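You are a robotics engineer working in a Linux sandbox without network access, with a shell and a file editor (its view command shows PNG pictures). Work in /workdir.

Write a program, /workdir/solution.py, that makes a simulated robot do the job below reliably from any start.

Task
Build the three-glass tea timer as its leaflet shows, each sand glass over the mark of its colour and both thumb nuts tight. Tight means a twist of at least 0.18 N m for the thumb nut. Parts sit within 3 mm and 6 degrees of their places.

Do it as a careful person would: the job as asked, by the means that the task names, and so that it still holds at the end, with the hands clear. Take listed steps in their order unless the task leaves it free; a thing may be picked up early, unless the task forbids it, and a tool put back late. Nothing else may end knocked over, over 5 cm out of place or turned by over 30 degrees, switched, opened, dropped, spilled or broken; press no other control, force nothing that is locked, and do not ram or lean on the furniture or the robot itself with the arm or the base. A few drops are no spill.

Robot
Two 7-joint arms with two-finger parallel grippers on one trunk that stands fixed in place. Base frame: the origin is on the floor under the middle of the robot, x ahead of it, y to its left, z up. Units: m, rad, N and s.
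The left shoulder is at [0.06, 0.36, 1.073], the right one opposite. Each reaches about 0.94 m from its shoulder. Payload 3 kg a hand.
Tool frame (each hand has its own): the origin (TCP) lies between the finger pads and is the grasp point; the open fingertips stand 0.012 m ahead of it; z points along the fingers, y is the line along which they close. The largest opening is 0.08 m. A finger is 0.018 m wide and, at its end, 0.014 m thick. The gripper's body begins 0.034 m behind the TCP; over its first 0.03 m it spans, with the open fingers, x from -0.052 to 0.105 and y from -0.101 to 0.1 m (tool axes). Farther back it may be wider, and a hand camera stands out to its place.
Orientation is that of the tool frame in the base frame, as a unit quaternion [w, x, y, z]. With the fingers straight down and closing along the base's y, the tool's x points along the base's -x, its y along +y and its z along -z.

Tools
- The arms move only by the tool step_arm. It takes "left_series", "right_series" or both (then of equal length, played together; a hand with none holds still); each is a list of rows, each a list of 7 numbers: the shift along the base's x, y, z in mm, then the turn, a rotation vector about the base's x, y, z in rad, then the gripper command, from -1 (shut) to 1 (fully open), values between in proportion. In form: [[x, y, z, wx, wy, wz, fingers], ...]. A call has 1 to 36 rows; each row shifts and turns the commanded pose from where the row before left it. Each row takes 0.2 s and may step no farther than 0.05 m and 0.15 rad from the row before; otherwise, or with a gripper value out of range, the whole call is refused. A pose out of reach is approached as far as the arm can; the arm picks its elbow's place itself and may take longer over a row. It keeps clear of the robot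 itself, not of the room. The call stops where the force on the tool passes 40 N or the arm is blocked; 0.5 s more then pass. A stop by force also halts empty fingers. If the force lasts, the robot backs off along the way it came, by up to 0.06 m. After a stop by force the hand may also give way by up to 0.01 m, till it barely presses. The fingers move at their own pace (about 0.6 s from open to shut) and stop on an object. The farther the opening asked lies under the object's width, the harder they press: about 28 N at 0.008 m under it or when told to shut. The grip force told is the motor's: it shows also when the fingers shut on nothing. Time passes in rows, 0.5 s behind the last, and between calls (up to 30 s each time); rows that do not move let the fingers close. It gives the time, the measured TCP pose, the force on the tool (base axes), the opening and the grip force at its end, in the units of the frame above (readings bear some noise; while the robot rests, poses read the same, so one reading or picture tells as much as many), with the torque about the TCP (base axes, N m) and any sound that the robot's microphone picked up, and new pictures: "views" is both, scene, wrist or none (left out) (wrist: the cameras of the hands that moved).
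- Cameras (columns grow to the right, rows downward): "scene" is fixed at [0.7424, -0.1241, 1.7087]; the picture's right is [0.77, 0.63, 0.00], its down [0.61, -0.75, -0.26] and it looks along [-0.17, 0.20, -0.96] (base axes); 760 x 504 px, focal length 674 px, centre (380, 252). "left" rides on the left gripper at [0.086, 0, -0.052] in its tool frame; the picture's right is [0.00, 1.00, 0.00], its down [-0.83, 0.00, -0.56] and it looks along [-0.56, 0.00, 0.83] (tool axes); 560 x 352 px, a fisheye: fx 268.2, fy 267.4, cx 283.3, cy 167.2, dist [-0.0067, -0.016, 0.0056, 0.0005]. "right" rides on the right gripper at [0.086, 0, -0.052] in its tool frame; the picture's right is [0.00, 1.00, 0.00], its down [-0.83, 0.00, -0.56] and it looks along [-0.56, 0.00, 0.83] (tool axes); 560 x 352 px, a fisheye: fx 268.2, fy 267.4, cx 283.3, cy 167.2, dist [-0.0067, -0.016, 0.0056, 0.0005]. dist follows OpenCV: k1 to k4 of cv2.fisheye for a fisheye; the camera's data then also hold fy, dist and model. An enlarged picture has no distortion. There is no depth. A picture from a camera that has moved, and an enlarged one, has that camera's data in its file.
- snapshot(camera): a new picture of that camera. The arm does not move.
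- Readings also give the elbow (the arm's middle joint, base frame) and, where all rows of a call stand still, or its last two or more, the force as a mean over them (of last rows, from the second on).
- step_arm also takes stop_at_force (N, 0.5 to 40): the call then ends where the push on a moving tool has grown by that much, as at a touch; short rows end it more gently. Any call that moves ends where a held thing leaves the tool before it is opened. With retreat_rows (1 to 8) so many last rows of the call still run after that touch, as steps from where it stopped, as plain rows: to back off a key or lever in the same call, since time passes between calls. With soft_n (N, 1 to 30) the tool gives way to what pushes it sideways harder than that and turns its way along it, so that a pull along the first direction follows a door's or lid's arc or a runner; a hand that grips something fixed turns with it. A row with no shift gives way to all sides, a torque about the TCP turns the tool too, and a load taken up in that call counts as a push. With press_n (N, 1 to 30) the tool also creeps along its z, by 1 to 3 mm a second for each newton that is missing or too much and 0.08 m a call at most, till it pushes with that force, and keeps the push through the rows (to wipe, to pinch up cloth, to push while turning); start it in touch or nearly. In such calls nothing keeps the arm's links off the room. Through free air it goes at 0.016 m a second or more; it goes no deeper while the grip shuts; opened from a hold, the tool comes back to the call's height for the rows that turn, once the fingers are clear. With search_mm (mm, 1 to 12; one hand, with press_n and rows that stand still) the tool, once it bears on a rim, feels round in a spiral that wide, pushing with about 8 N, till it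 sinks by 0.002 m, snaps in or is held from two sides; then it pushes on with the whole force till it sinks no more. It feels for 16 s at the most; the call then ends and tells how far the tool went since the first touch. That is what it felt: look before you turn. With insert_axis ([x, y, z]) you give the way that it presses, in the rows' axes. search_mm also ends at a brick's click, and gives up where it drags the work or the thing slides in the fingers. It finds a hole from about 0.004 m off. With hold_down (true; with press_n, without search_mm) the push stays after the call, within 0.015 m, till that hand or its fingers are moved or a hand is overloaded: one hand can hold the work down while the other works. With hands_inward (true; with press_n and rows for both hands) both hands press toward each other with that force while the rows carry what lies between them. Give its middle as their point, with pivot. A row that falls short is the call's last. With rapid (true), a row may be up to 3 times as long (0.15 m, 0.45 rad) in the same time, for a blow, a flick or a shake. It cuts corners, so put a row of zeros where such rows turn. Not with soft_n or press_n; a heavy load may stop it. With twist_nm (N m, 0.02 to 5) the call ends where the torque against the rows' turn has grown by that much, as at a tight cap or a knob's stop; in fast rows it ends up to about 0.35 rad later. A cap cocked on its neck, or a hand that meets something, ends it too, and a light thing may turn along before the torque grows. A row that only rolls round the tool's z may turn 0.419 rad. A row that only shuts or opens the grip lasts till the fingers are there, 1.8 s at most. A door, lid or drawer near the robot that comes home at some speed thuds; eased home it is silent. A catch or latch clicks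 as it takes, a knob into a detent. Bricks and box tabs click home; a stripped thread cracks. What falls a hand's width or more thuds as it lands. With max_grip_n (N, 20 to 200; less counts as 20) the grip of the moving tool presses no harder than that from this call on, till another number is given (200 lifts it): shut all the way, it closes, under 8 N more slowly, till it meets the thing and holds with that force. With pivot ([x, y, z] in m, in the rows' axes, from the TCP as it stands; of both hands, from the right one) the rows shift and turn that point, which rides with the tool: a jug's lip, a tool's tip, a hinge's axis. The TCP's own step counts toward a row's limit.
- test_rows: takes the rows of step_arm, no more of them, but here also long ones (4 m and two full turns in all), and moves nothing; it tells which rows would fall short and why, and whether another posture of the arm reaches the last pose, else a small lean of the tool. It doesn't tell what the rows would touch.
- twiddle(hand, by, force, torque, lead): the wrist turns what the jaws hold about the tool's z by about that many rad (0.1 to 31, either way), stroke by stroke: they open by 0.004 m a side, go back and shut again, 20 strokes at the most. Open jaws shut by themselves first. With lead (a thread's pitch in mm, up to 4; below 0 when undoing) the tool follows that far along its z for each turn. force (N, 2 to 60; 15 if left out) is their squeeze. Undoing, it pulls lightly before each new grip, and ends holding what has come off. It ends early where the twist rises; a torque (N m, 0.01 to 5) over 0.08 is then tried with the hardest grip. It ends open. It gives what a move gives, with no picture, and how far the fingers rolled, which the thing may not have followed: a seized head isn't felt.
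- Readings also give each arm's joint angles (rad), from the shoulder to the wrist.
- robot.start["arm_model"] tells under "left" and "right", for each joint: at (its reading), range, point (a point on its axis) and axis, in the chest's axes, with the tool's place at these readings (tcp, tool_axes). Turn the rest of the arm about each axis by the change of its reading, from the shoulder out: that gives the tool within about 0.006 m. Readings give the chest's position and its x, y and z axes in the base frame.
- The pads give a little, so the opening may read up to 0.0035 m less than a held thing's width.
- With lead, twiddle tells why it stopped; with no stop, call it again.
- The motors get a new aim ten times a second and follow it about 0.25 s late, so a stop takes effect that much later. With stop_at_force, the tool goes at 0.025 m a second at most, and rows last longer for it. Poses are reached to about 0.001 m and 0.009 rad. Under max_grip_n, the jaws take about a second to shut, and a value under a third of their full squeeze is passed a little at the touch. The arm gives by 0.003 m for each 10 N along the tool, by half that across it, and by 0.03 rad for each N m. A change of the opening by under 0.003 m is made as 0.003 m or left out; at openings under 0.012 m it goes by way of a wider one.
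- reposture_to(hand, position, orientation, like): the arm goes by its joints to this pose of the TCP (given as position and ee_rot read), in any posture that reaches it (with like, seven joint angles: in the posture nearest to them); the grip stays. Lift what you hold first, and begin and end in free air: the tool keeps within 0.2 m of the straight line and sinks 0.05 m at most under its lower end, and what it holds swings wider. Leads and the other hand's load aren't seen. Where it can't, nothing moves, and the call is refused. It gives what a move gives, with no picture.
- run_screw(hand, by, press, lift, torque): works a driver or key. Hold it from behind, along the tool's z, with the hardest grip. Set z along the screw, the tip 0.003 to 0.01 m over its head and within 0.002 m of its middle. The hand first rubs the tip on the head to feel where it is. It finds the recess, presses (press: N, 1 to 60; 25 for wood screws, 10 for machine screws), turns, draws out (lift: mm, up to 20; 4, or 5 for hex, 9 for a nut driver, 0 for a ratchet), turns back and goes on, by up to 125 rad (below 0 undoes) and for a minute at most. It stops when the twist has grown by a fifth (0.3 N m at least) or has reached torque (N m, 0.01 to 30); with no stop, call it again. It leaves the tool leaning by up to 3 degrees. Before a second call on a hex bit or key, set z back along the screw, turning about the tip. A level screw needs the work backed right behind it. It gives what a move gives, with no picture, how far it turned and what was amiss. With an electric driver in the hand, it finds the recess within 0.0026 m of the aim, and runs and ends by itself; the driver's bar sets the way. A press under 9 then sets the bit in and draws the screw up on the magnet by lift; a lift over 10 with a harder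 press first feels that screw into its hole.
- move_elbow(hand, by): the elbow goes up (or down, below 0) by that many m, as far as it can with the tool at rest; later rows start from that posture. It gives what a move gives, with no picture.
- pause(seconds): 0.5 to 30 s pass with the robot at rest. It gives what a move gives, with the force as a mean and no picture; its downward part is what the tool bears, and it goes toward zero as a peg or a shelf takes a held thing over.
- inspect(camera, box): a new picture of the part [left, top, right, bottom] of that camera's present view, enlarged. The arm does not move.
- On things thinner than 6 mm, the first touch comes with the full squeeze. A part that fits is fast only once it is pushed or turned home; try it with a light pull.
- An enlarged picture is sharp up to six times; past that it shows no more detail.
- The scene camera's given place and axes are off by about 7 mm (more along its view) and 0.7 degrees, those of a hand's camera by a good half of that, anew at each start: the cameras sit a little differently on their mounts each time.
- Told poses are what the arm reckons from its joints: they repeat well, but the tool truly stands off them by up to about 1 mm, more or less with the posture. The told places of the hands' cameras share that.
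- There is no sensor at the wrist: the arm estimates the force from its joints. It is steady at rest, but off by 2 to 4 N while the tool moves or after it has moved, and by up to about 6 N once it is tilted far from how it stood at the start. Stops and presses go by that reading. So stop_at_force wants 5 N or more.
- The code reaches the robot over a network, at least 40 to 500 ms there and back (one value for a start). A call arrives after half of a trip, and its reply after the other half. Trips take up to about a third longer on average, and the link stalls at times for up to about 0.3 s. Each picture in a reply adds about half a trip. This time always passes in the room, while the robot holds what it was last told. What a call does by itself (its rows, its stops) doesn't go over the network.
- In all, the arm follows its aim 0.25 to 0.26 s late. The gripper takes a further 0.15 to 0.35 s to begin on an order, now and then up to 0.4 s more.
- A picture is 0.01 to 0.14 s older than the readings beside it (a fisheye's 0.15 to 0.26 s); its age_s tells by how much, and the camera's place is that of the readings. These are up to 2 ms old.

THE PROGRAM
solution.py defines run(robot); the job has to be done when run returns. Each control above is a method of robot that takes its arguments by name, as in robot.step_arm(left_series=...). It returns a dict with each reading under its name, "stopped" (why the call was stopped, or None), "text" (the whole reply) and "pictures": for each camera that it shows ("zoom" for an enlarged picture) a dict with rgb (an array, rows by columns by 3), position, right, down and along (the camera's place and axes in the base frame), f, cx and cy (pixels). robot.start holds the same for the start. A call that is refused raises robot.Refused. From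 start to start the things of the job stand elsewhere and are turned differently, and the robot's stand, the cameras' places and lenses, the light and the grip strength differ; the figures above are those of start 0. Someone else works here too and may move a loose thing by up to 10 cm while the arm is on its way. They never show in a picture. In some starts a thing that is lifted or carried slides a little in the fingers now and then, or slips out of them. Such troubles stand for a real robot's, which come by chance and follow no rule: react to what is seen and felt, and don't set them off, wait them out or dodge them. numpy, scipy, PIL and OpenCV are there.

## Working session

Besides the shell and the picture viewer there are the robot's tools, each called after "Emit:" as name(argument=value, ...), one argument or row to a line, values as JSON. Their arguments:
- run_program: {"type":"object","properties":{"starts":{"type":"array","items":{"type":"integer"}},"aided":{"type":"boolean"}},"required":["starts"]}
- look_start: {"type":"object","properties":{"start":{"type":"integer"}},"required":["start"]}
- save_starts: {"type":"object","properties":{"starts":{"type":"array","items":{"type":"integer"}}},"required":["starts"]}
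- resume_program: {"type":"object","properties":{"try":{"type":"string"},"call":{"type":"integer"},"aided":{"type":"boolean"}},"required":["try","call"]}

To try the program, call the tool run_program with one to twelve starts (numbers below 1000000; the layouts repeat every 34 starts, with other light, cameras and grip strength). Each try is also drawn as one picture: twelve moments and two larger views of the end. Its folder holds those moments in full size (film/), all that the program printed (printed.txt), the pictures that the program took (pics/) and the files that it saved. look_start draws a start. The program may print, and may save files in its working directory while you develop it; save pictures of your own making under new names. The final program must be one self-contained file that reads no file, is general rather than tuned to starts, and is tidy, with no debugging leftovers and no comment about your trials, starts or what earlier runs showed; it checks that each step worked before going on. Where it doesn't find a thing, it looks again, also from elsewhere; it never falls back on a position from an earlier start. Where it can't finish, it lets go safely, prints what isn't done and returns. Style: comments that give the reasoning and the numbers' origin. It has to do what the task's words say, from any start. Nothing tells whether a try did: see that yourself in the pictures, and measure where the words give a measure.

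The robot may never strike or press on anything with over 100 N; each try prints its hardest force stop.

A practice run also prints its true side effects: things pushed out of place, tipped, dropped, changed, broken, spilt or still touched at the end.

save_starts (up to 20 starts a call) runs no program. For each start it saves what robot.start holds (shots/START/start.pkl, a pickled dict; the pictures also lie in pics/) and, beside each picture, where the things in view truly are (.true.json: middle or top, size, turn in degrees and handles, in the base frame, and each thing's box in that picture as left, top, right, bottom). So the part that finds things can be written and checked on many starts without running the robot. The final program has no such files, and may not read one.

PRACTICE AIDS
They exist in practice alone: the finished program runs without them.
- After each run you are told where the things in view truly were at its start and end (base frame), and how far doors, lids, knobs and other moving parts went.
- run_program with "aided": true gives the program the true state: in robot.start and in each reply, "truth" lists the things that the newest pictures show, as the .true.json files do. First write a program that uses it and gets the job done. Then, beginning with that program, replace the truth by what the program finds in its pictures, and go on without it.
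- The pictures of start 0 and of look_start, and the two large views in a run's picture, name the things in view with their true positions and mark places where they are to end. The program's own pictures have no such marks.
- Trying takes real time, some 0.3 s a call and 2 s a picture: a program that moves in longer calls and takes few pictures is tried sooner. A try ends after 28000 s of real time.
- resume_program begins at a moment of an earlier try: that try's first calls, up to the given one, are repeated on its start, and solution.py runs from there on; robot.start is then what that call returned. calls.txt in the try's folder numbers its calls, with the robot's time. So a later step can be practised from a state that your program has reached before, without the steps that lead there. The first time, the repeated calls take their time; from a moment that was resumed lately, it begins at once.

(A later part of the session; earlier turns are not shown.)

```bash
cd /workdir; cat dev/b_arm.py
```

```text
# ---------------------------------------------------------------------------- the arms
@dataclass(frozen=True)
class Pose:
    """A hand pose. Yaw is the way that its camera looks; tilt swings the fingers from
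    straight down toward that way, about the line along which they close."""
    p: np.ndarray
    yaw: float = 0.0
    tilt: float = 0.0

    def R(self):
        c, s = np.cos(np.radians(self.tilt)), np.sin(np.radians(self.tilt))
        return turn_z(self.yaw) @ np.array([[-c, 0.0, s], [0.0, 1.0, 0.0], [-s, 0.0, -c]])

    def shifted(self, by):
        return replace(self, p=self.p + by)

    def at_height(self, z):
        return replace(self, p=np.array([self.p[0], self.p[1], z]))

    def toward(self, other, share):
        return Pose(self.p + share * (other.p - self.p), self.yaw + share * (other.yaw - self.yaw),
                    self.tilt + share * (other.tilt - self.tilt))

    def steps_to(self, other, length, angle):
        turn = abs(other.yaw - self.yaw) + abs(other.tilt - self.tilt)
        count = int(np.ceil(max(np.linalg.norm(other.p - self.p) / length, turn / angle, 1)))
        return [self.toward(other, (i + 1) / count) for i in range(count)]


# Link lengths, from robot.start["arm_model"]: shoulder to elbow, elbow to wrist, and the
# wrist's place behind and beside the tool's axis.
UPPER_ARM, FOREARM, WRIST_BACK, WRIST_SIDE = 0.3266, 0.3928, 0.207, 0.088
FULL_STRETCH = 0.716     # 3 mm short of a straight arm
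LEAST_STRETCH = 0.28     # the elbow joint's other limit
EASY_STRETCH = 0.68      # beyond this the elbow swings fast and the force reading gets poor
ELBOW_OUT = 0.06         # past the shoulder, sideways: no camera watches there, and a wall may be near
# The hand as boxes in tool axes (low corner, high corner): body, counterweight, the
# camera's slanted case in three steps, its strut. The depths come from touching the table with it.
HAND_BOXES = np.array([
    [[-0.033, -0.103, -0.150], [0.033, 0.103, -0.034]],
    [[-0.053, -0.020, -0.090], [-0.030, 0.020, -0.048]],
    [[0.060, -0.018, -0.080], [0.074, 0.018, -0.036]],
    [[0.074, -0.018, -0.080], [0.094, 0.018, -0.048]],
    [[0.094, -0.018, -0.080], [0.106, 0.018, -0.064]],
    [[0.030, -0.012, -0.110], [0.090, 0.012, -0.050]]])
FINGERTIP, FINGER_WIDTH, FINGER_DEPTH = 0.012, 0.018, 0.017
# The shut fingertips as the camera sees them, measured in enlarged pictures: a black pad
# between grey carriers. Half widths of both, and the z of their near and far ends.
PAD_HALF, CARRIER_HALF, PAD_ENDS = 0.00835, 0.0131, (-0.0055, 0.0098)
# The camera's place and its right, down and along in tool axes, as its pictures tell them.
CAMERA_AT = np.array([0.0864, 0.0, -0.052])
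CAMERA_AXES = np.array([[0.0, 1.0, 0.0], [-0.8268, 0.0, -0.5625], [-0.5625, 0.0, 0.8268]])


def finger_reach(tilt):
    """How far the fingertips' lowest corner lies under the TCP."""
    return FINGERTIP * np.cos(np.radians(tilt)) + FINGER_WIDTH / 2 * abs(np.sin(np.radians(tilt)))


def box_distance(points, low, high):
    beyond = np.maximum(np.maximum(low - points, points - high), 0)
    return np.sqrt(np.einsum("...i,...i", beyond, beyond))


def segment_distance(points, a, b):
    share = np.clip((points - a) @ (b - a) / ((b - a) @ (b - a)), 0, 1)
    return np.linalg.norm(points - a - share[:, None] * (b - a), axis=1)


class Arm:
    """One arm: its moves, its readings, and a model of what it reaches and would touch."""

    def __init__(self, robot, name):
        self.robot, self.name = robot, name
        self.readings = dict(robot.start)
        self.shoulder = np.add(robot.start["chest position"], robot.start["arm_model"][name]["point"][0])
        self.side = 1 if name == "left" else -1
        # The last joint turns 119 degrees one way from the arm's own direction and 209 the
        # other, mirrored between the arms; 14 are kept in hand.
        self.roll_range = sorted((105.0 * self.side, -195.0 * self.side))
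        self.easy_joints = self["joint angles"]
        self.fingers = 1.0
        self.load = None                    # the part that it holds, in tool axes
        self.aim = Pose(np.zeros(3))
        self.camera_error = np.zeros(6)
        self.reading_error = np.zeros(3)    # pictures tell the hand's place with more digits
        self.lens = robot.start["pictures"][name]
        self.table_colour = None
        self.take_measured_as_aim()

    # ------------------------------------------------------------------------ readings
    def __getitem__(self, reading):
        return self.readings[f"{self.name}_{reading}"]

    @property
    def position(self):
        return self["position"] + self.reading_error

    @property
    def orientation(self):
        return Rotation.from_quat(np.roll(self["ee_rot"], -1)).as_matrix()

    @property
    def held(self):
        return self.load.carried_by(self.position, self.orientation)

    def holds(self, width):
        """The pads give by up to 3.5 mm, and a slipping grip reads next to no force."""
        return -0.0045 < self["width"] - width < 0.003 and self["grip_force"] > 8

    def is_at(self, pose):
        """Within a few times what a plain move is told to miss by."""
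        turn = Rotation.from_matrix(pose.R @ self.orientation.T).magnitude()
        return np.linalg.norm(self.position - pose.p) < 0.005 and turn < 0.04

    # ------------------------------------------------------------------------ moves
    def call(self, control, **arguments):
        reply = getattr(self.robot, control)(**arguments)
        self.readings.update(reply)
        return reply

    def take_measured_as_aim(self):
        R = self.orientation
        yaw = heading([R[1, 1], -R[0, 1]])
        self.aim = Pose(self.position, self.aim.yaw + wrap(yaw - self.aim.yaw),
                        np.degrees(np.arctan2(-R[2, 0], -R[2, 2])))
        self.aim_R = R

    def rows_through(self, poses, most):
        """The rows, and the orientation that they end in. What a row may not turn is left to the next."""
        rows, p, R = [], self.aim.p, self.aim_R
        for pose in poses:
            turn = Rotation.from_matrix(pose.R @ R.T).as_rotvec()
            turn *= min(np.radians(most) / (np.linalg.norm(turn) + 1e-9), 1)
            rows.append([float(v) for v in (*(1000 * (pose.p - p)), *turn, self.fingers)])
            p, R = pose.p, Rotation.from_rotvec(turn).as_matrix() @ R
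        return rows, R

    def move(self, *goals, step=0.04, turn=7.5, **options):
        """Go through the goals in straight lines. Gives why it stopped early, or None."""
        poses, start = [], self.aim
        for goal in goals:
            poses += start.steps_to(goal, step, turn)
            start = goal
        for first in range(0, len(poses), 36):
            part = poses[first:first + 36]
            rows, R = self.rows_through(part, max(turn, 8.5))
            reply = self.call("step_arm", **{f"{self.name}_series": rows}, **options)
            if reply["stopped"]:
                self.follow_stop([self.aim, *part], touch="row's line" in reply["stopped"])
                return reply["stopped"]
            self.aim, self.aim_R = part[-1], R
            if "out of reach" in reply["text"] and not self.is_at(self.aim):
                self.take_measured_as_aim()
                return "out of reach"
        return None

    def follow_stop(self, path, touch):
        """Rows are relative, so the aim has to follow what a stop did to it: a touch leaves it
        on the row's line, any other stop puts it where the tool is."""
        near = int(np.argmin([np.linalg.norm(pose.p - self.position) for pose in path]))
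        self.aim, self.aim_R = path[near], path[near].R
        if touch:
            along = unit(path[max(near, 1)].p - path[max(near, 1) - 1].p + up(1e-9))
            self.aim = self.aim.shifted(along * (along @ (self.position - self.aim.p)))
        else:
            self.take_measured_as_aim()

    def fly(self, goal):
        """Straight up to the goal's height, then across: for goals high above everything."""
        start = self.aim.at_height(max(goal.p[2], self.aim.p[2]))
        way = [*self.aim.steps_to(start, 0.04, 7.5), *start.steps_to(goal, 0.04, 7.5)]
        return self.move(*map(self.within_reach, way), step=0.045)

    def unwind(self, pose):
        """Go to the pose by the joints and take the posture of the start again: left to itself, the elbow drifts."""
        quaternion = np.roll(Rotation.from_matrix(pose.R).as_quat(), 1)
        self.call("reposture_to", hand=self.name, position=pose.p.tolist(), orientation=quaternion.tolist(), like=self.easy_joints)
        self.aim = pose
        self.take_measured_as_aim()

    def settle(self, pose, point=np.zeros(3)):
        """Bring a point of the tool to its place in the pose: friction in the joints leaves
        a plain move up to 1 mm off."""
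        self.take_measured_as_aim()
        self.move(pose, step=0.01)
        for _ in range(3):
            miss = pose.p + pose.R @ point - self.position - self.orientation @ point
            if not 0.0003 < np.linalg.norm(miss) < 0.003:
                break
            self.move(self.aim.shifted(miss))

    def lower(self, depth, step=0.005):
        """Go down by so much, or to a touch. Gives how much is missing. The force reading jumps
        now and then, so a touch counts only once it comes twice at the same height."""
        goal, floor, touch = self.aim.shifted(up(-depth)), self.position[2] - depth, np.inf
        while self.move(goal, step=step, stop_at_force=6):
            if touch - self.position[2] < 0.0015:
                return max(self.position[2] - floor, 0.0)
            touch = self.position[2]
            self.move(self.aim.shifted(up(0.003)))
        return 0.0

    def ask_opening(self, width):
        """The fingers go there during the next move."""
        self.fingers = float(np.clip(width / 0.04 - 1, -1, 1))

    def set_opening(self, width):
        self.ask_opening(width)
        self.call("step_arm", **{f"{self.name}_series": [[0.0] * 6 + [self.fingers]]})

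    # ------------------------------------------------------------------------ the model
    def own_yaw(self, p):
        """The yaw that looks straight out from the shoulder."""
        return heading(p - self.shoulder)

    def yaws_for(self, p, yaw, period):
        """Those of yaw + k * period that the wrist can take at p, the least roll first."""
        rolls = wrap(yaw - self.own_yaw(p), period) + period * np.arange(-360 // period, 360 // period + 1)
        return [self.own_yaw(p) + roll for roll in sorted(rolls, key=abs) if self.roll_range[0] <= roll <= self.roll_range[1]]

    def joints(self, pose):
        """Elbow and wrist for a pose, with the elbow up in the arm's upright plane."""
        axis = pose.R[:, 2]
        flange = pose.p - WRIST_BACK * axis - self.shoulder
        forearm = flange
        for _ in range(3):
            side = forearm - (forearm @ axis) * axis
            wrist = flange - WRIST_SIDE / (side @ side) ** 0.5 * side
            span = (wrist @ wrist) ** 0.5
            ahead = np.clip((span ** 2 + UPPER_ARM ** 2 - FOREARM ** 2) / (2 * span), -UPPER_ARM, UPPER_ARM)
            rise = UP - wrist[2] * wrist / span ** 2
            elbow = ahead / span * wrist + ((UPPER_ARM ** 2 - ahead ** 2) / (rise @ rise)) ** 0.5 * rise
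            forearm = wrist - elbow
        return self.shoulder + elbow, self.shoulder + wrist

    def stretch(self, pose):
        return float(np.linalg.norm(self.joints(pose)[1] - self.shoulder))

    def elbow_fits(self, pose):
        """The arm helps a roll toward the wrist's long side by swinging its elbow out, by up to 0.27 of that roll."""
        elbow, wrist = np.subtract(self.joints(pose), self.shoulder)
        swing = -self.side * 0.27 * max(self.side * (self.own_yaw(pose.p) - pose.yaw), 0)
        return self.side * Rotation.from_rotvec(np.radians(swing) * unit(wrist)).apply(elbow)[1] < ELBOW_OUT

    def wrist_fits(self, pose):
        """A tilt must not bring the hand in line with the forearm, where the wrist would whirl
        round, nor take the last joint to its end."""
        if abs(pose.tilt) < 4:
            return True
        elbow, wrist = self.joints(pose)
        axis, left = pose.R[:, 2], unit(np.cross(UP, wrist - self.shoulder))
        bend = axis @ np.cross(left, unit(wrist - elbow)) + 0.4 * abs(axis @ left)
        across, ahead, _ = (pose.p - wrist) @ pose.R[:, [1, 0, 2]] * [-1, -1, 1]
        roll = pose.yaw - self.own_yaw(pose.p)
        roll += wrap(heading([ahead, across]) - roll)
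        return bend > 0.4 and self.roll_range[0] - 5 < roll < self.roll_range[1] + 5

    def within_reach(self, pose):
        """The pose, drawn toward the shoulder, or away from it, and righted, as far as it has to be."""
        outward = unit((pose.p - self.shoulder) * [1, 1, 0])
        while not self.wrist_fits(pose):
            pose = replace(pose, tilt=0.9 * pose.tilt)
        while self.stretch(pose) > FULL_STRETCH:
            pose = pose.shifted(-0.003 * outward)
        while self.stretch(pose) < 0.5 and not self.elbow_fits(pose):
            pose = pose.shifted(0.005 * outward)
        return pose

    def clearance(self, pose, opening, balls):
        """Least gap between hand and forearm and the balls (rows of x, y, z, radius)."""
        height, away = balls[:, 2] - pose.p[2], np.hypot(*(balls[:, :2] - pose.p[:2]).T)
        in_question = height > (np.where(away < 0.17, -0.08, 0.2 * away - 0.02) if abs(pose.tilt) < 50 else -0.13)
        if not in_question.any():
            return np.inf
        elbow, wrist = self.joints(pose)
        points = balls[in_question, :3]
        local = (points - pose.p) @ pose.R
        mirrored = np.c_[local[:, 0], np.abs(local[:, 1]), local[:, 2]]
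        half = opening / 2
        behind = pose.p - pose.R[:, 2] * 0.16
        gaps = [box_distance(local[None], HAND_BOXES[:, :1], HAND_BOXES[:, 1:]).min(axis=0),
                box_distance(mirrored, [-0.009, half, -0.01], [0.009, half + 0.014, FINGERTIP]),
                box_distance(mirrored, [-0.011, half + 0.008, -0.04], [0.011, half + 0.028, -0.012]),
                segment_distance(points, behind, behind - pose.R[:, 2] * 0.1) - 0.052,
                segment_distance(points, wrist, elbow) - 0.085]
        return float((np.min(gaps, axis=0) - balls[in_question, 3]).min())

    def lowest_point(self, pose):
        """Height of the lowest corner of the hand's body, or of the wrist's underside."""
        down = pose.R[2]
        body = np.minimum(HAND_BOXES[:, 0] * down, HAND_BOXES[:, 1] * down).sum(axis=1).min()
        return pose.p[2] + min(body, -WRIST_BACK * down[2] - 0.085)
```

```bash
cd /workdir; cat dev/c_parts.py; cat dev/d_bench.py
```

```text
# ---------------------------------------------------------------------------- the parts
def ring(radius, z, x=0.0, count=40):
    a = np.linspace(0, 2 * np.pi, count, endpoint=False)
    return np.c_[x + radius * np.cos(a), radius * np.sin(a), np.full(count, z)]


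def cylinder(radius, low, high, chamfer, x=0.0):
    return np.vstack([ring(radius - chamfer, low, x), ring(radius, low + chamfer, x),
                      ring(radius, high - chamfer, x), ring(radius - chamfer, high, x)])


def block(low, high, chamfer=0.0):
    corners = np.array(list(itertools.product(*zip(low, high))), float)
    inward = np.sign(corners.mean(axis=0) - corners) * chamfer
    return np.vstack([corners + inward * keep for keep in 1 - np.eye(3)])


def slab(size, chamfer):
    return block((-size[0] / 2, -size[1] / 2, 0), (size[0] / 2, size[1] / 2, size[2]), chamfer)


class Solid:
    """A convex piece of a part. Its outline in a picture is the hull of its corners. Its
    stuff tells which colour lies inside that outline. A flat one, such as a hole's rim, hides nothing."""

    def __init__(self, corners, stuff):
        self.corners, self.stuff = corners, stuff
        self.middle = corners.mean(axis=0)
        self.radius = np.linalg.norm(corners - self.middle, axis=1).max()
        self.size = np.sort(np.ptp(corners, axis=0))[1]
        flat = np.ptp(corners, axis=0).min() == 0
        self.planes = None if flat else np.unique(ConvexHull(corners).equations.round(7), axis=0)

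    def surface(self):
        """Points on the solid, some 6 mm apart (more on large ones), with its corners among them."""
        step = max(0.006, self.size / 30)
        points = [self.corners]
        for a, b, c in self.corners[ConvexHull(self.corners).simplices] if self.planes is not None else ():
            count = int(np.linalg.norm([b - a, c - a, c - b], axis=1).max() / step) + 2
            shares = np.array([(i, j) for i in range(count + 1) for j in range(count + 1 - i)]) / count
            points.append(a + shares @ [b - a, c - a])
        points = np.vstack(points)
        return points[np.unique((points / step).round(), axis=0, return_index=True)[1]]

    def outside(self, points):
        """About how far the points lie outside the solid (own axes), below zero inside."""
        return (points @ self.planes[:, :3].T + self.planes[:, 3]).max(axis=-1)

    def hides(self, eye, points):
        """Which of the points lie behind or inside the solid, seen from the eye (own axes)."""
        hidden = np.linalg.norm(np.cross(unit(points - eye), self.middle - eye), axis=1) < self.radius + 0.001
        if not hidden.any():
            return hidden
        normals, offsets = self.planes[:, :3], self.planes[:, 3]
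        outside = normals @ eye + offsets - 0.0005      # grown a little: edges right beside it are unsafe too
        rate = (points[hidden] - eye) @ normals.T
        share = -outside / np.where(np.abs(rate) < 1e-12, 1e-12, rate)
        enters = np.where(rate < 0, share, 0.0).max(axis=1)
        leaves = np.where(rate >= 0, share, 1.0).min(axis=1)
        hidden[hidden] = enters < np.minimum(leaves, 1.0)
        return hidden


@functools.lru_cache(maxsize=None)
def solids_of(kind, colour=""):
    if kind == "base":
        solids = [Solid(slab(BASE_SIZE, WOOD_CHAMFER), "walnut")]
        solids += [Solid(ring(POCKET_R, BASE_SIZE[2], k * POCKET_X), "hole") for k in (-1, 0, 1)]
        for x in (-ROD_X, ROD_X):
            solids += [Solid(cylinder(ROD_R, BASE_SIZE[2], ROD_TOP - THREAD_LENGTH, 0.0, x), "mirror"),
                       Solid(cylinder(ROD_R, ROD_TOP - THREAD_LENGTH, ROD_TOP, 0.0008, x), "steel")]
        return solids
    if kind == "bar":
        return [Solid(slab(BAR_SIZE, WOOD_CHAMFER), "walnut")] + [
            Solid(ring(radius, BAR_SIZE[2] - 0.001, x), "hole") for x, radius in BAR_HOLES]
    if kind == "pillar":
        return [Solid(cylinder(PILLAR_R, 0.0, PILLAR_H, 0.0006), "brass"),
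                Solid(ring(BORE_R, PILLAR_H), "hole")]
    if kind == "glass":
        return [Solid(cylinder(GLASS_R, 0.0, GLASS_CAPS[0], 0.001), colour),
                Solid(cylinder(GLASS_R - 0.001, GLASS_CAPS[0], GLASS_CAPS[1], 0.0), "mirror"),
                Solid(cylinder(GLASS_R, GLASS_CAPS[1], GLASS_SHOULDER, 0.0014), colour),
                Solid(cylinder(NUB_R, GLASS_SHOULDER, GLASS_H, 0.0012), colour)]
    if kind == "nut":
        return [Solid(cylinder(NUT_R, NUT_COLLAR, NUT_H, 0.0006), "brass")]
    if kind == "leaflet":
        width, back, height = LEAFLET
        return [Solid(np.array([(x, y, z) for x in (-width / 2, width / 2) for y, z in ((0, 0), (back, height), (back, height - 0.004))]), "paper")]
    if kind.endswith("holder"):
        pegs = [Solid(cylinder(ROD_R, 0.0, PEG_TOP, 0.0, x), "mirror") for x in (-PEG_X, PEG_X) if kind == "pillar holder"]
        return [Solid(slab(HOLDER_SIZE[kind.split()[0]], 0.0), "mirror"), *pegs]
    if kind == "pads":
        strips = [(-PAD_HALF, PAD_HALF, "black"), (PAD_HALF, CARRIER_HALF, "grey"), (-CARRIER_HALF, -PAD_HALF, "grey")]
        return [Solid(np.array([(FINGER_WIDTH / 2, y, z) for y in (a, b) for z in PAD_ENDS]), stuff) for a, b, stuff in strips]
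    return [Solid(block((0, 0, 0), (FINGER_WIDTH, FINGER_DEPTH, 0.05)), "mirror")]


@dataclass(eq=False)
class Part:
    kind: str
    p: np.ndarray                   # the middle of its underside
    R: np.ndarray = field(default_factory=lambda: np.eye(3))
    colour: str = ""

    @property
    def name(self):
        return f"{self.colour} {self.kind}".strip()

    @property
    def yaw(self):
        return heading(self.R[:, 0])

    @property
    def lean(self):
        return np.degrees(np.arccos(np.clip(self.R[2, 2], -1, 1)))

    @property
    def solids(self):
        return solids_of(self.kind, self.colour)

    def point(self, x=0.0, y=0.0, z=0.0):
        return self.p + self.R @ [x, y, z]

    def seen_from(self, p, R):
        """The part in the axes of a frame."""
        return replace(self, p=(self.p - p) @ R, R=R.T @ self.R)

    def carried_by(self, p, R):
        """A part that is given in the axes of a frame, in the room's."""
        return replace(self, p=p + R @ self.p, R=R @ self.R)

    def corners(self):
        return self.p + np.vstack([solid.corners for solid in self.solids]) @ self.R.T

    def surface(self):
        return self.p + np.vstack([solid.surface for solid in self.solids]) @ self.R.T

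    def runs_into(self, other):
        points = (self.surface() - other.p) @ other.R
        gaps = np.min([solid.outside(points) for solid in other.solids if solid.planes is not None], axis=0)
        return np.mean(gaps < 0.001) > 0.1

    def hides(self, eye, points, but=None):
        hidden = np.zeros(len(points), bool)
        for solid in self.solids:
            if solid is not but and solid.planes is not None:
                hidden |= solid.hides((eye - self.p) @ self.R, (points - self.p) @ self.R)
        return hidden


# ---------------------------------------------------------------------------- the bench
@dataclass(frozen=True)
class Handling:
    """How one kind of part is held and fitted."""
    width: float        # between the pads
    opening: float      # 8 to 12 mm a side to spare, yet slim enough to pass its neighbours
    tip: float          # how far above its underside the fingertips come
    look: float         # from how far above the grasp it is measured; it is lifted as far
    entry: float = 0.0  # how far above the base's underside it first meets its seat,
    rest: float = 0.0   # and where it ends


BAR_TOP = BASE_SIZE[2] + PILLAR_H + BAR_SIZE[2]
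HANDLING = {
    "base": Handling(2 * ROD_R, 0.030, 0.110, 0.05),        # by a rod, just above a fitted pillar
    "pillar": Handling(2 * PILLAR_R, 0.035, 0.070, 0.05, ROD_TOP, BASE_SIZE[2]),
    "glass": Handling(2 * GLASS_R, 0.040, 0.079, 0.05, BASE_SIZE[2], POCKET_FLOOR),      # by its upper cap
    "bar": Handling(BAR_SIZE[1], 0.058, -0.005, 0.09, ROD_TOP, BAR_TOP - BAR_SIZE[2]),
    "nut": Handling(2 * NUT_R, 0.042, 0.0035, 0.05, ROD_TOP, BAR_TOP)}
HOVER = ROD_TOP + 0.015     # a held part's underside waits here; a slide in the fingers is less than that
CELL = 0.003
# The part of the room that the arms can get at, as a grid of x and y.
GRID = np.stack(np.meshgrid(0.2 + CELL * np.arange(300), -0.6 + CELL * np.arange(400), indexing="ij"), axis=-1)


@dataclass(frozen=True)
class Seat:
    """A part's place in the timer: x counts along the base, from its middle."""
    kind: str
    x: float
    colour: str = ""

    @property
    def name(self):
        return f"{self.colour} {self.kind}".strip()


def as_balls(points, radius=0.0):
    return np.c_[points, np.full(len(points), radius)]


@dataclass(frozen=True, eq=False)
class Bench:
    """What is known to be on the table."""
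    table: float                # its height
    on_table: np.ndarray        # its cells of the grid
    base: Part
    marks: tuple = ()           # their colours along the base, once read
    filled: tuple = ()          # seats
    loose: tuple = ()
    fixtures: tuple = ()        # holders and leaflets
    clutter: np.ndarray = field(default_factory=lambda: np.zeros((0, 3)))       # points on all else

    def empty_seats(self):
        """In the leaflet's order."""
        glasses = [Seat("glass", k * POCKET_X, colour) for k, colour in zip((-1, 0, 1), self.marks or COLOURS)]
        seats = [Seat("pillar", -ROD_X), Seat("pillar", ROD_X), *glasses, Seat("bar", 0.0), Seat("nut", -ROD_X), Seat("nut", ROD_X)]
        return [seat for seat in seats if seat not in self.filled]

    def next_seats(self):
        empty = self.empty_seats()
        return [seat for seat in empty if seat.name == empty[0].name]

    def on(self, seat, height=None):
        """The part as it sits in the seat, or at that height over it."""
        height = HANDLING[seat.kind].rest if height is None else height
        return Part(seat.kind, self.base.point(seat.x, 0, height), self.base.R, seat.colour)

    def timer(self):
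        return [self.base] + [self.on(seat) for seat in self.filled] if self.base else []

    @property
    def things(self):
        return [*self.timer, *self.loose, *self.fixtures]

    def without(self, part):
        if part.kind == "base":
            return replace(self, base=None)
        return replace(self, loose=tuple(other for other in self.loose if other is not part))

    def plus(self, part, seat=None):
        if part.kind == "base":
            return replace(self, base=part)
        return replace(self, filled=(*self.filled, seat)) if seat else replace(self, loose=(*self.loose, part))

    def balls(self):
        """All that a hand could touch, grown by how far off the survey may have it."""
        return np.vstack([as_balls(self.clutter, 0.01), *(as_balls(part.surface(), 0.005 if part.kind == "leaflet" else 0.002) for part in self.things)])

    def room(self):
        """For each cell of the grid, how far off the nearest thing or the table's rim is."""
        free = self.on_table.copy()
        cells = np.clip(((self.balls[:, :2] - GRID[0, 0]) / CELL).round().astype(int), 0, np.subtract(free.shape, 1))
        free[cells[:, 0], cells[:, 1]] = 0
        return CELL * cv2.distanceTransform(free, cv2.DIST_L2, 5)

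    def room_at(self, points):
        return sample(self.room, (points[..., 1::-1] - GRID[0, 0, ::-1]) / CELL)
```

```bash
cd /workdir; cat dev/e_see.py
```

```text
# ---------------------------------------------------------------------------- pictures
def ramp(value, low, high):
    return np.clip((value - low) / (high - low), 0, 1)


class View:
    """A hand camera's picture. Projections take in the hand's present calibration."""

    def __init__(self, arm, picture):
        self.arm, self.picture = arm, picture
        self.rgb = picture["rgb"].astype(np.float32)
        self.told_eye = np.array(picture["position"], float)
        axes = np.array([picture["right"], picture["down"], picture["along"]], float)
        self.told_axes = Rotation.from_matrix(axes).as_matrix()
        # The tool's pose follows from the camera's, which is told with more digits.
        self.tool_R = self.told_axes.T @ CAMERA_AXES
        self.tool_p = self.told_eye - self.tool_R @ CAMERA_AT
        self.opening = arm["width"]
        self.maps = {}

    @property
    def eye(self):
        return self.told_eye + self.arm.camera_error[:3] @ self.told_axes

    @property
    def axes(self):
        return Rotation.from_rotvec(self.arm.camera_error[3:]).as_matrix().T @ self.told_axes

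    def pixels(self, points):
        return lens_pixels(self.picture, (points - self.eye) @ self.axes.T)

    def shows(self, pixels, border=2):
        rows, columns = self.rgb.shape[:2]
        u, v = pixels[..., 0], pixels[..., 1]
        return (u > border) & (u < columns - 1 - border) & (v > border) & (v < rows - 1 - border)

    def fingers(self):
        """Both fingers as things that hide others."""
        half = self.opening / 2
        return [Part("finger", self.tool_p + self.tool_R @ [-FINGER_WIDTH / 2, y, FINGERTIP - 0.05], self.tool_R)
                for y in (half, -half - FINGER_DEPTH)]

    def pads(self):
        return Part("pads", self.tool_p, self.tool_R)

    def at(self, points, stuff):
        """The likeness at the points, and which are in sight: inside the lens's circle (58
        degrees) and ahead of the hand, which fills the picture beyond the fingertips."""
        rays = (points - self.eye) @ self.axes.T
        pixels = lens_pixels(self.picture, rays)
        seen = self.shows(pixels) & (rays[..., 2] > 0.53 * np.linalg.norm(rays, axis=-1)) & (rays[..., 1] < 0.26 * rays[..., 2])
        return sample(self.likeness(stuff), pixels), seen

    def likeness(self, stuff):
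        """How much each pixel looks like the stuff, 0 to 1. Colours are taken as log ratios
        to the table's, which takes out the light and the camera's colour cast."""
        if stuff not in self.maps:
            log = np.log((cv2.GaussianBlur(self.rgb, (0, 0), 0.8) + 6) / (self.arm.table_colour + 6))
            self.maps[stuff] = LIKENESS[stuff](
                bright=log[..., :2].mean(axis=2), blue=log[..., 2] - log[..., :2].mean(axis=2),
                green=log[..., 1] - log[..., 0]).astype(np.float32)
        return self.maps[stuff]


def look(arm, points=None, margin=0.012):
    """A new picture from the resting hand: all of it, or enlarged about the points."""
    arm.call("pause", seconds=0.5)      # the arm lags its aim by 0.25 s, and the picture by as much again
    if points is None:
        view = View(arm, arm.call("snapshot", camera=arm.name)["pictures"][arm.name])
    else:
        rays = ((points - arm.position) @ arm.orientation - CAMERA_AT) @ CAMERA_AXES.T - arm.camera_error[:3]
        pixels = lens_pixels(arm.lens, rays)
        border = (arm.lens["f"] * margin / np.linalg.norm(rays, axis=1))[:, None]
        size = np.array(arm.lens["rgb"].shape[1::-1])
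        low, high = np.clip([(pixels - border).min(axis=0), (pixels + border).max(axis=0)], 0, size)
        half = np.maximum((high - low) / 2, 47)      # the picture is sharp up to six times
        middle = np.clip((low + high) / 2, half, size - half)
        box = [int(v) for v in (*(middle - half), *(middle + half))]
        view = View(arm, arm.call("inspect", camera=arm.name, box=box)["pictures"]["zoom"])
    arm.reading_error += view.tool_p - arm.position
    return view


LIKENESS = {
    "table": lambda bright, blue, green: ramp(-np.hypot(blue, 2 * green), -0.3, -0.15) * ramp(bright, -0.9, -0.5),
    "walnut": lambda bright, blue, green: (ramp(0.4 * blue - green - 0.15 * bright, 0.04, 0.3)
                                           * ramp(-np.abs(blue + 0.05), -0.42, -0.25) * ramp(green, -0.5, -0.35)),
    "paper": lambda bright, blue, green: ramp(bright, -0.45, -0.15) * ramp(blue, 0.14, 0.26),
    "brass": lambda bright, blue, green: ramp(-blue, 0.08, 0.55) * ramp(-np.abs(green), -0.5, -0.3),
    "yellow": lambda bright, blue, green: ramp(-blue, 0.15, 0.8) * ramp(-np.abs(green + 0.05), -0.3, -0.15),
    "red": lambda bright, blue, green: ramp(-green, 0.27, 0.65),
    "green": lambda bright, blue, green: ramp(green, 0.25, 0.6),
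    "steel": lambda bright, blue, green: ramp(blue, 0.05, 0.5),
    "black": lambda bright, blue, green: ramp(-bright, -0.2, 1.0) * ramp(blue, 0.03, 0.18),
    "grey": lambda bright, blue, green: ramp(bright, -0.9, -0.2) * ramp(blue, 0.03, 0.18),
    "hole": lambda bright, blue, green: ramp(-bright, 0.0, 2.5),
}


def lens_pixels(lens, rays):
    """Pixels of rays given in camera axes, for a pinhole or an OpenCV fisheye."""
    across = np.maximum(np.hypot(rays[..., 0], rays[..., 1]), 1e-9)
    if lens.get("model") == "fisheye":
        angle = np.arctan2(across, rays[..., 2])
        radius = angle * np.polyval([*lens["dist"][::-1], 1.0], np.minimum(angle, 1.3) ** 2)
    else:
        radius = across / np.maximum(rays[..., 2], 1e-6)
    focal = np.array([lens["f"], lens.get("fy", lens["f"])])
    # The told centre counts from the picture's corner, array indices from a pixel's middle.
    return rays[..., :2] * (radius / across)[..., None] * focal + [lens["cx"] - 0.5, lens["cy"] - 0.5]


def sample(image, pixels):
    flat = np.clip(pixels, -5, 5000).reshape(-1, 2).astype(np.float32)
    padded = np.resize(flat, (-(-len(flat) // 1024), 1024, 2))      # remap takes only so long a side
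    values = cv2.remap(image, padded, None, cv2.INTER_LINEAR, borderMode=cv2.BORDER_REPLICATE)
    return values.reshape(-1, *image.shape[2:])[:len(flat)].reshape(pixels.shape[:-1] + image.shape[2:])


# ---------------------------------------------------------------------------- edge fitting
@dataclass
class Outline:
    """Points along the edges that one solid should show in one view."""
    view: View
    solid: Solid
    points: np.ndarray
    normals: np.ndarray     # outward, in the picture


OUTLINE_STEP = 4.0      # pixels between outline points


def outlines(view, part, others=()):
    eye, axes, found = view.eye, view.axes, []
    for solid in part.solids:
        corners = part.p + solid.corners @ part.R.T
        rays = (corners - eye) @ axes.T
        if solid.stuff == "mirror" or rays[:, 2].min() < 0.005:
            continue
        flat = rays[:, :2] / rays[:, 2:]
        order = cv2.convexHull(flat.astype(np.float32), returnPoints=False)[:, 0]
        order = np.r_[order, order[0]]
        run = np.r_[0, np.cumsum(np.linalg.norm(np.diff(flat[order], axis=0), axis=1))]
        at = np.arange(0, run[-1], OUTLINE_STEP / view.picture["f"])
        side = np.searchsorted(run, at, side="right") - 1
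        a, b = corners[order[side]], corners[order[side + 1]]
        points = a + (b - a) * ((at - run[side]) / (run[side + 1] - run[side]))[:, None]
        pixels = view.pixels(points)
        along = unit(view.pixels(points + 1e-4 * unit(b - a)) - pixels)
        keep = view.shows(pixels, 5) & ~part.hides(eye, points, but=solid if solid.planes is not None else part.solids[0])
        for other in [*others, *view.fingers()] if part.kind != "pads" else ():
            keep &= ~other.hides(eye, points)
        if keep.any():
            found.append(Outline(view, solid, points[keep], along[keep, ::-1] * [1, -1]))
    return found


def pixel_gradient(view, points, normals):
    """How far an edge moves along its normal, in pixels, for a shift of its point."""
    pixels = view.pixels(points)
    return np.stack([((view.pixels(points + 1e-4 * axis) - pixels) * normals).sum(axis=1) / 1e-4
                     for axis in np.eye(3)], axis=1)


def find_edges(outline, reach):
    """For each outline point: how far out along the normal the picture's edge lies, in
    pixels, and how sure that is (0 to 1)."""
    view, normals = outline.view, outline.normals
    offsets = np.arange(-int(reach) - 3, int(reach) + 4)
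    line = view.pixels(outline.points)[:, None] + offsets[:, None] * normals[:, None]
    band = line[None] + np.array([-1.5, 0, 1.5])[:, None, None, None] * (normals[:, None, ::-1] * [1, -1])
    colour = sample(view.rgb, band).mean(axis=0)
    like = sample(view.likeness(outline.solid.stuff), band).mean(axis=0)
    step = np.linalg.norm(colour[:, 2:] - colour[:, :-2], axis=2) / (colour.mean(axis=(1, 2)) + 20)[:, None]
    # An edge of the part has its stuff on the inner side only.
    fall = like[:, :-6] - like[:, 6:]
    peaks = (step[:, 2:-2] >= step[:, 1:-3]) & (step[:, 2:-2] > step[:, 3:-1])
    merit = peaks * ramp(fall, 0.02, 0.3) * ramp(step[:, 2:-2], 0.02, 0.3)
    best = np.argmax(merit * np.exp(-0.5 * (offsets[3:-3] / (0.8 * reach)) ** 2), axis=1)
    rows = np.arange(len(best))
    before, at, after = (step[rows, best + 1 + k] for k in range(3))
    between = np.clip(0.5 * (before - after) / np.minimum(before - 2 * at + after, -1e-6), -0.5, 0.5)
    return offsets[3:-3][best] + between, merit[rows, best]


@dataclass
class Edges:
    """Found edges as linear equations: direction . shift of the point = offset."""
    points: np.ndarray
    directions: np.ndarray
    offsets: np.ndarray
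    weights: np.ndarray
    lengths: np.ndarray     # how much outline each point stands for
    sharp: np.ndarray       # whether a clear edge lies right on it

    @classmethod
    def of(cls, outline, reach):
        gradient = pixel_gradient(outline.view, outline.points, outline.normals)
        scale = np.linalg.norm(gradient, axis=1)
        offsets, merit = find_edges(outline, max(reach * np.median(scale), 2.0))
        lengths = OUTLINE_STEP / scale
        # An edge is good to 0.2 mm or 0.4 px, and errors hang together over some 5 mm.
        weights = merit * np.minimum(lengths / 0.005, 1) / (0.0002 ** 2 + (0.4 / scale) ** 2)
        sharp = (merit > 0.08) & (np.abs(offsets) < np.hypot(0.0007 * scale, 0.8))
        return cls(outline.points, gradient / scale[:, None], offsets / scale, weights, lengths, sharp)

    def rates(self, pivot, frame):
        """How the offsets answer to shifts along and turns about the frame's axes."""
        return np.c_[self.directions @ frame, np.cross(self.points - pivot, self.directions) @ frame]


def robust_step(rates, edges, so_far, spread, reach):
    """Least squares step with a prior about the start; edges that don't agree lose their say."""
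    rates = np.vstack(rates) * spread
    offsets, weights = (np.concatenate([getattr(e, name) for e in edges]) for name in ("offsets", "weights"))
    step = np.zeros(len(spread))
    for scale in reach * np.array([1.0, 0.5, 0.3, 0.3]):
        w = weights / (1 + ((offsets - rates @ step) / scale) ** 2) ** 2
        step = np.linalg.solve(rates.T @ (rates * w[:, None]) + np.eye(len(spread)),
                               rates.T @ (w * offsets) - so_far / np.maximum(spread, 1e-9))
    return step * spread


def moved(parts, change, pivot, frame):
    """The parts after a shift and a turn about the pivot, both given in the frame's axes."""
    turn = Rotation.from_rotvec(frame @ change[3:]).as_matrix()
    return [replace(part, p=pivot + turn @ (part.p - pivot) + frame @ change[:3], R=turn @ part.R) for part in parts]


def all_outlines(views, parts, others):
    return [outline for view in views for part in parts
            for outline in outlines(view, part, [*others, *(q for q in parts if q is not part)])]


def search(views, parts, spread, others, pivot, frame):
    """Of many changes drawn from the spread, the one that has the most of each stuff just inside
    its outline and the least just outside. Each round draws closer about the best so far."""
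    best, draws = np.zeros(6), np.random.default_rng(0).standard_normal((5, 400, 6))
    draws[:, 0] = 0
    for narrowing, draw in zip((1.0, 0.8, 0.45, 0.25, 0.12), draws):
        changes = draw * spread * narrowing
        turns = Rotation.from_rotvec(changes[:, 3:] @ frame.T).as_matrix()
        centre, tolerance = pivot + frame @ best[:3], max(0.6 * narrowing * spread[:3].max(), 0.0007)
        score, count = np.zeros(len(changes)), 1
        for outline in all_outlines(views, moved(parts, best, pivot, frame), others):
            points, normals, view = outline.points[::3], outline.normals[::3], outline.view
            pixels = view.pixels(centre + (points - centre) @ turns.transpose(0, 2, 1) + (changes[:, :3] @ frame.T)[:, None])
            gap = max(min(tolerance, outline.solid.size / 4) * view.picture["f"] / np.linalg.norm(points[0] - view.eye), 1.5)
            like = view.likeness(outline.solid.stuff)
            across = normals * gap * np.resize([1.0, 0.3, 0.6], (len(points), 1))       # mixed, so the score has a peak
            score += np.maximum(sample(like, pixels - across) - sample(like, pixels + across), 0).sum(axis=1)
            count += len(points)
        unlikely = (((best + changes) / np.maximum(spread, 1e-9)) ** 2).sum(axis=1)
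        best = best + changes[np.argmax(score / count - 0.004 * unlikely)]
    return best


def sharpness(edges):
    """The share of the expected outline that the pictures bear out."""
    return sum(e.lengths @ e.sharp for e in edges) / (sum(e.lengths.sum() for e in edges) + 0.004)


def fit(views, parts, spread, others=(), pivot=None, frame=np.eye(3)):
    """Move the parts as one body till their outlines lie on the pictures' edges. The spread
    (mm, then degrees, in the frame's axes) says how far off they may be. Gives the moved
    parts and the share of their outline that was found."""
    spread = np.r_[np.multiply(spread[:3], 0.001), np.radians(spread[3:])]
    pivot = parts[0].p if pivot is None else pivot
    change, edges = search(views, parts, spread, others, pivot, frame), []
    for reach in (0.003, 0.0015, 0.001, 0.001):
        edges = [Edges.of(outline, reach) for outline in all_outlines(views, moved(parts, change, pivot, frame), others)]
        if edges:
            rates = [e.rates(pivot + frame @ change[:3], frame) for e in edges]
            change = change + robust_step(rates, edges, change, spread, reach)
    return moved(parts, change, pivot, frame), sharpness(edges)


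def calibrate(arm, views, base):
    """Find how the camera truly sits on the hand, from pictures of the shut pads and of the base
    from several sides. Gives the base and the share of the outlines that was found."""
    arm.camera_error = np.zeros(6)
    first = views[0]
    [pads], _ = fit([first], [first.pads()], (5, 5, 5, 0, 0, 0))
    arm.camera_error[:3] = first.told_axes @ (first.tool_p - pads.p)
    [base], _ = fit(views, [base], (8, 8, 8, 0, 0, 4))
    # The base's place and yaw, then the mount: told to be off by about 4 mm and 0.4 degrees.
    spread = np.r_[0.01, 0.01, 0.01, 0, 0, 0.1, [0.005] * 3, [0.008] * 3]
    edges = []
    for reach in (0.004, 0.003, 0.002, 0.001, 0.001):
        edges, rates = [], []
        for view in views:
            for part, moves in ((base, 1), (view.pads(), 0)):
                for outline in outlines(view, part):
                    edges.append(Edges.of(outline, reach))
                    rates.append(np.c_[moves * edges[-1].rates(base.p, np.eye(3)),
                                       -edges[-1].rates(view.eye, view.told_axes.T)])
        step = robust_step(rates, edges, np.r_[np.zeros(6), arm.camera_error], spread, reach)
        [base] = moved([base], step[:6], base.p, np.eye(3))
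        arm.camera_error = arm.camera_error + step[6:]
    return base, sharpness(edges)
```

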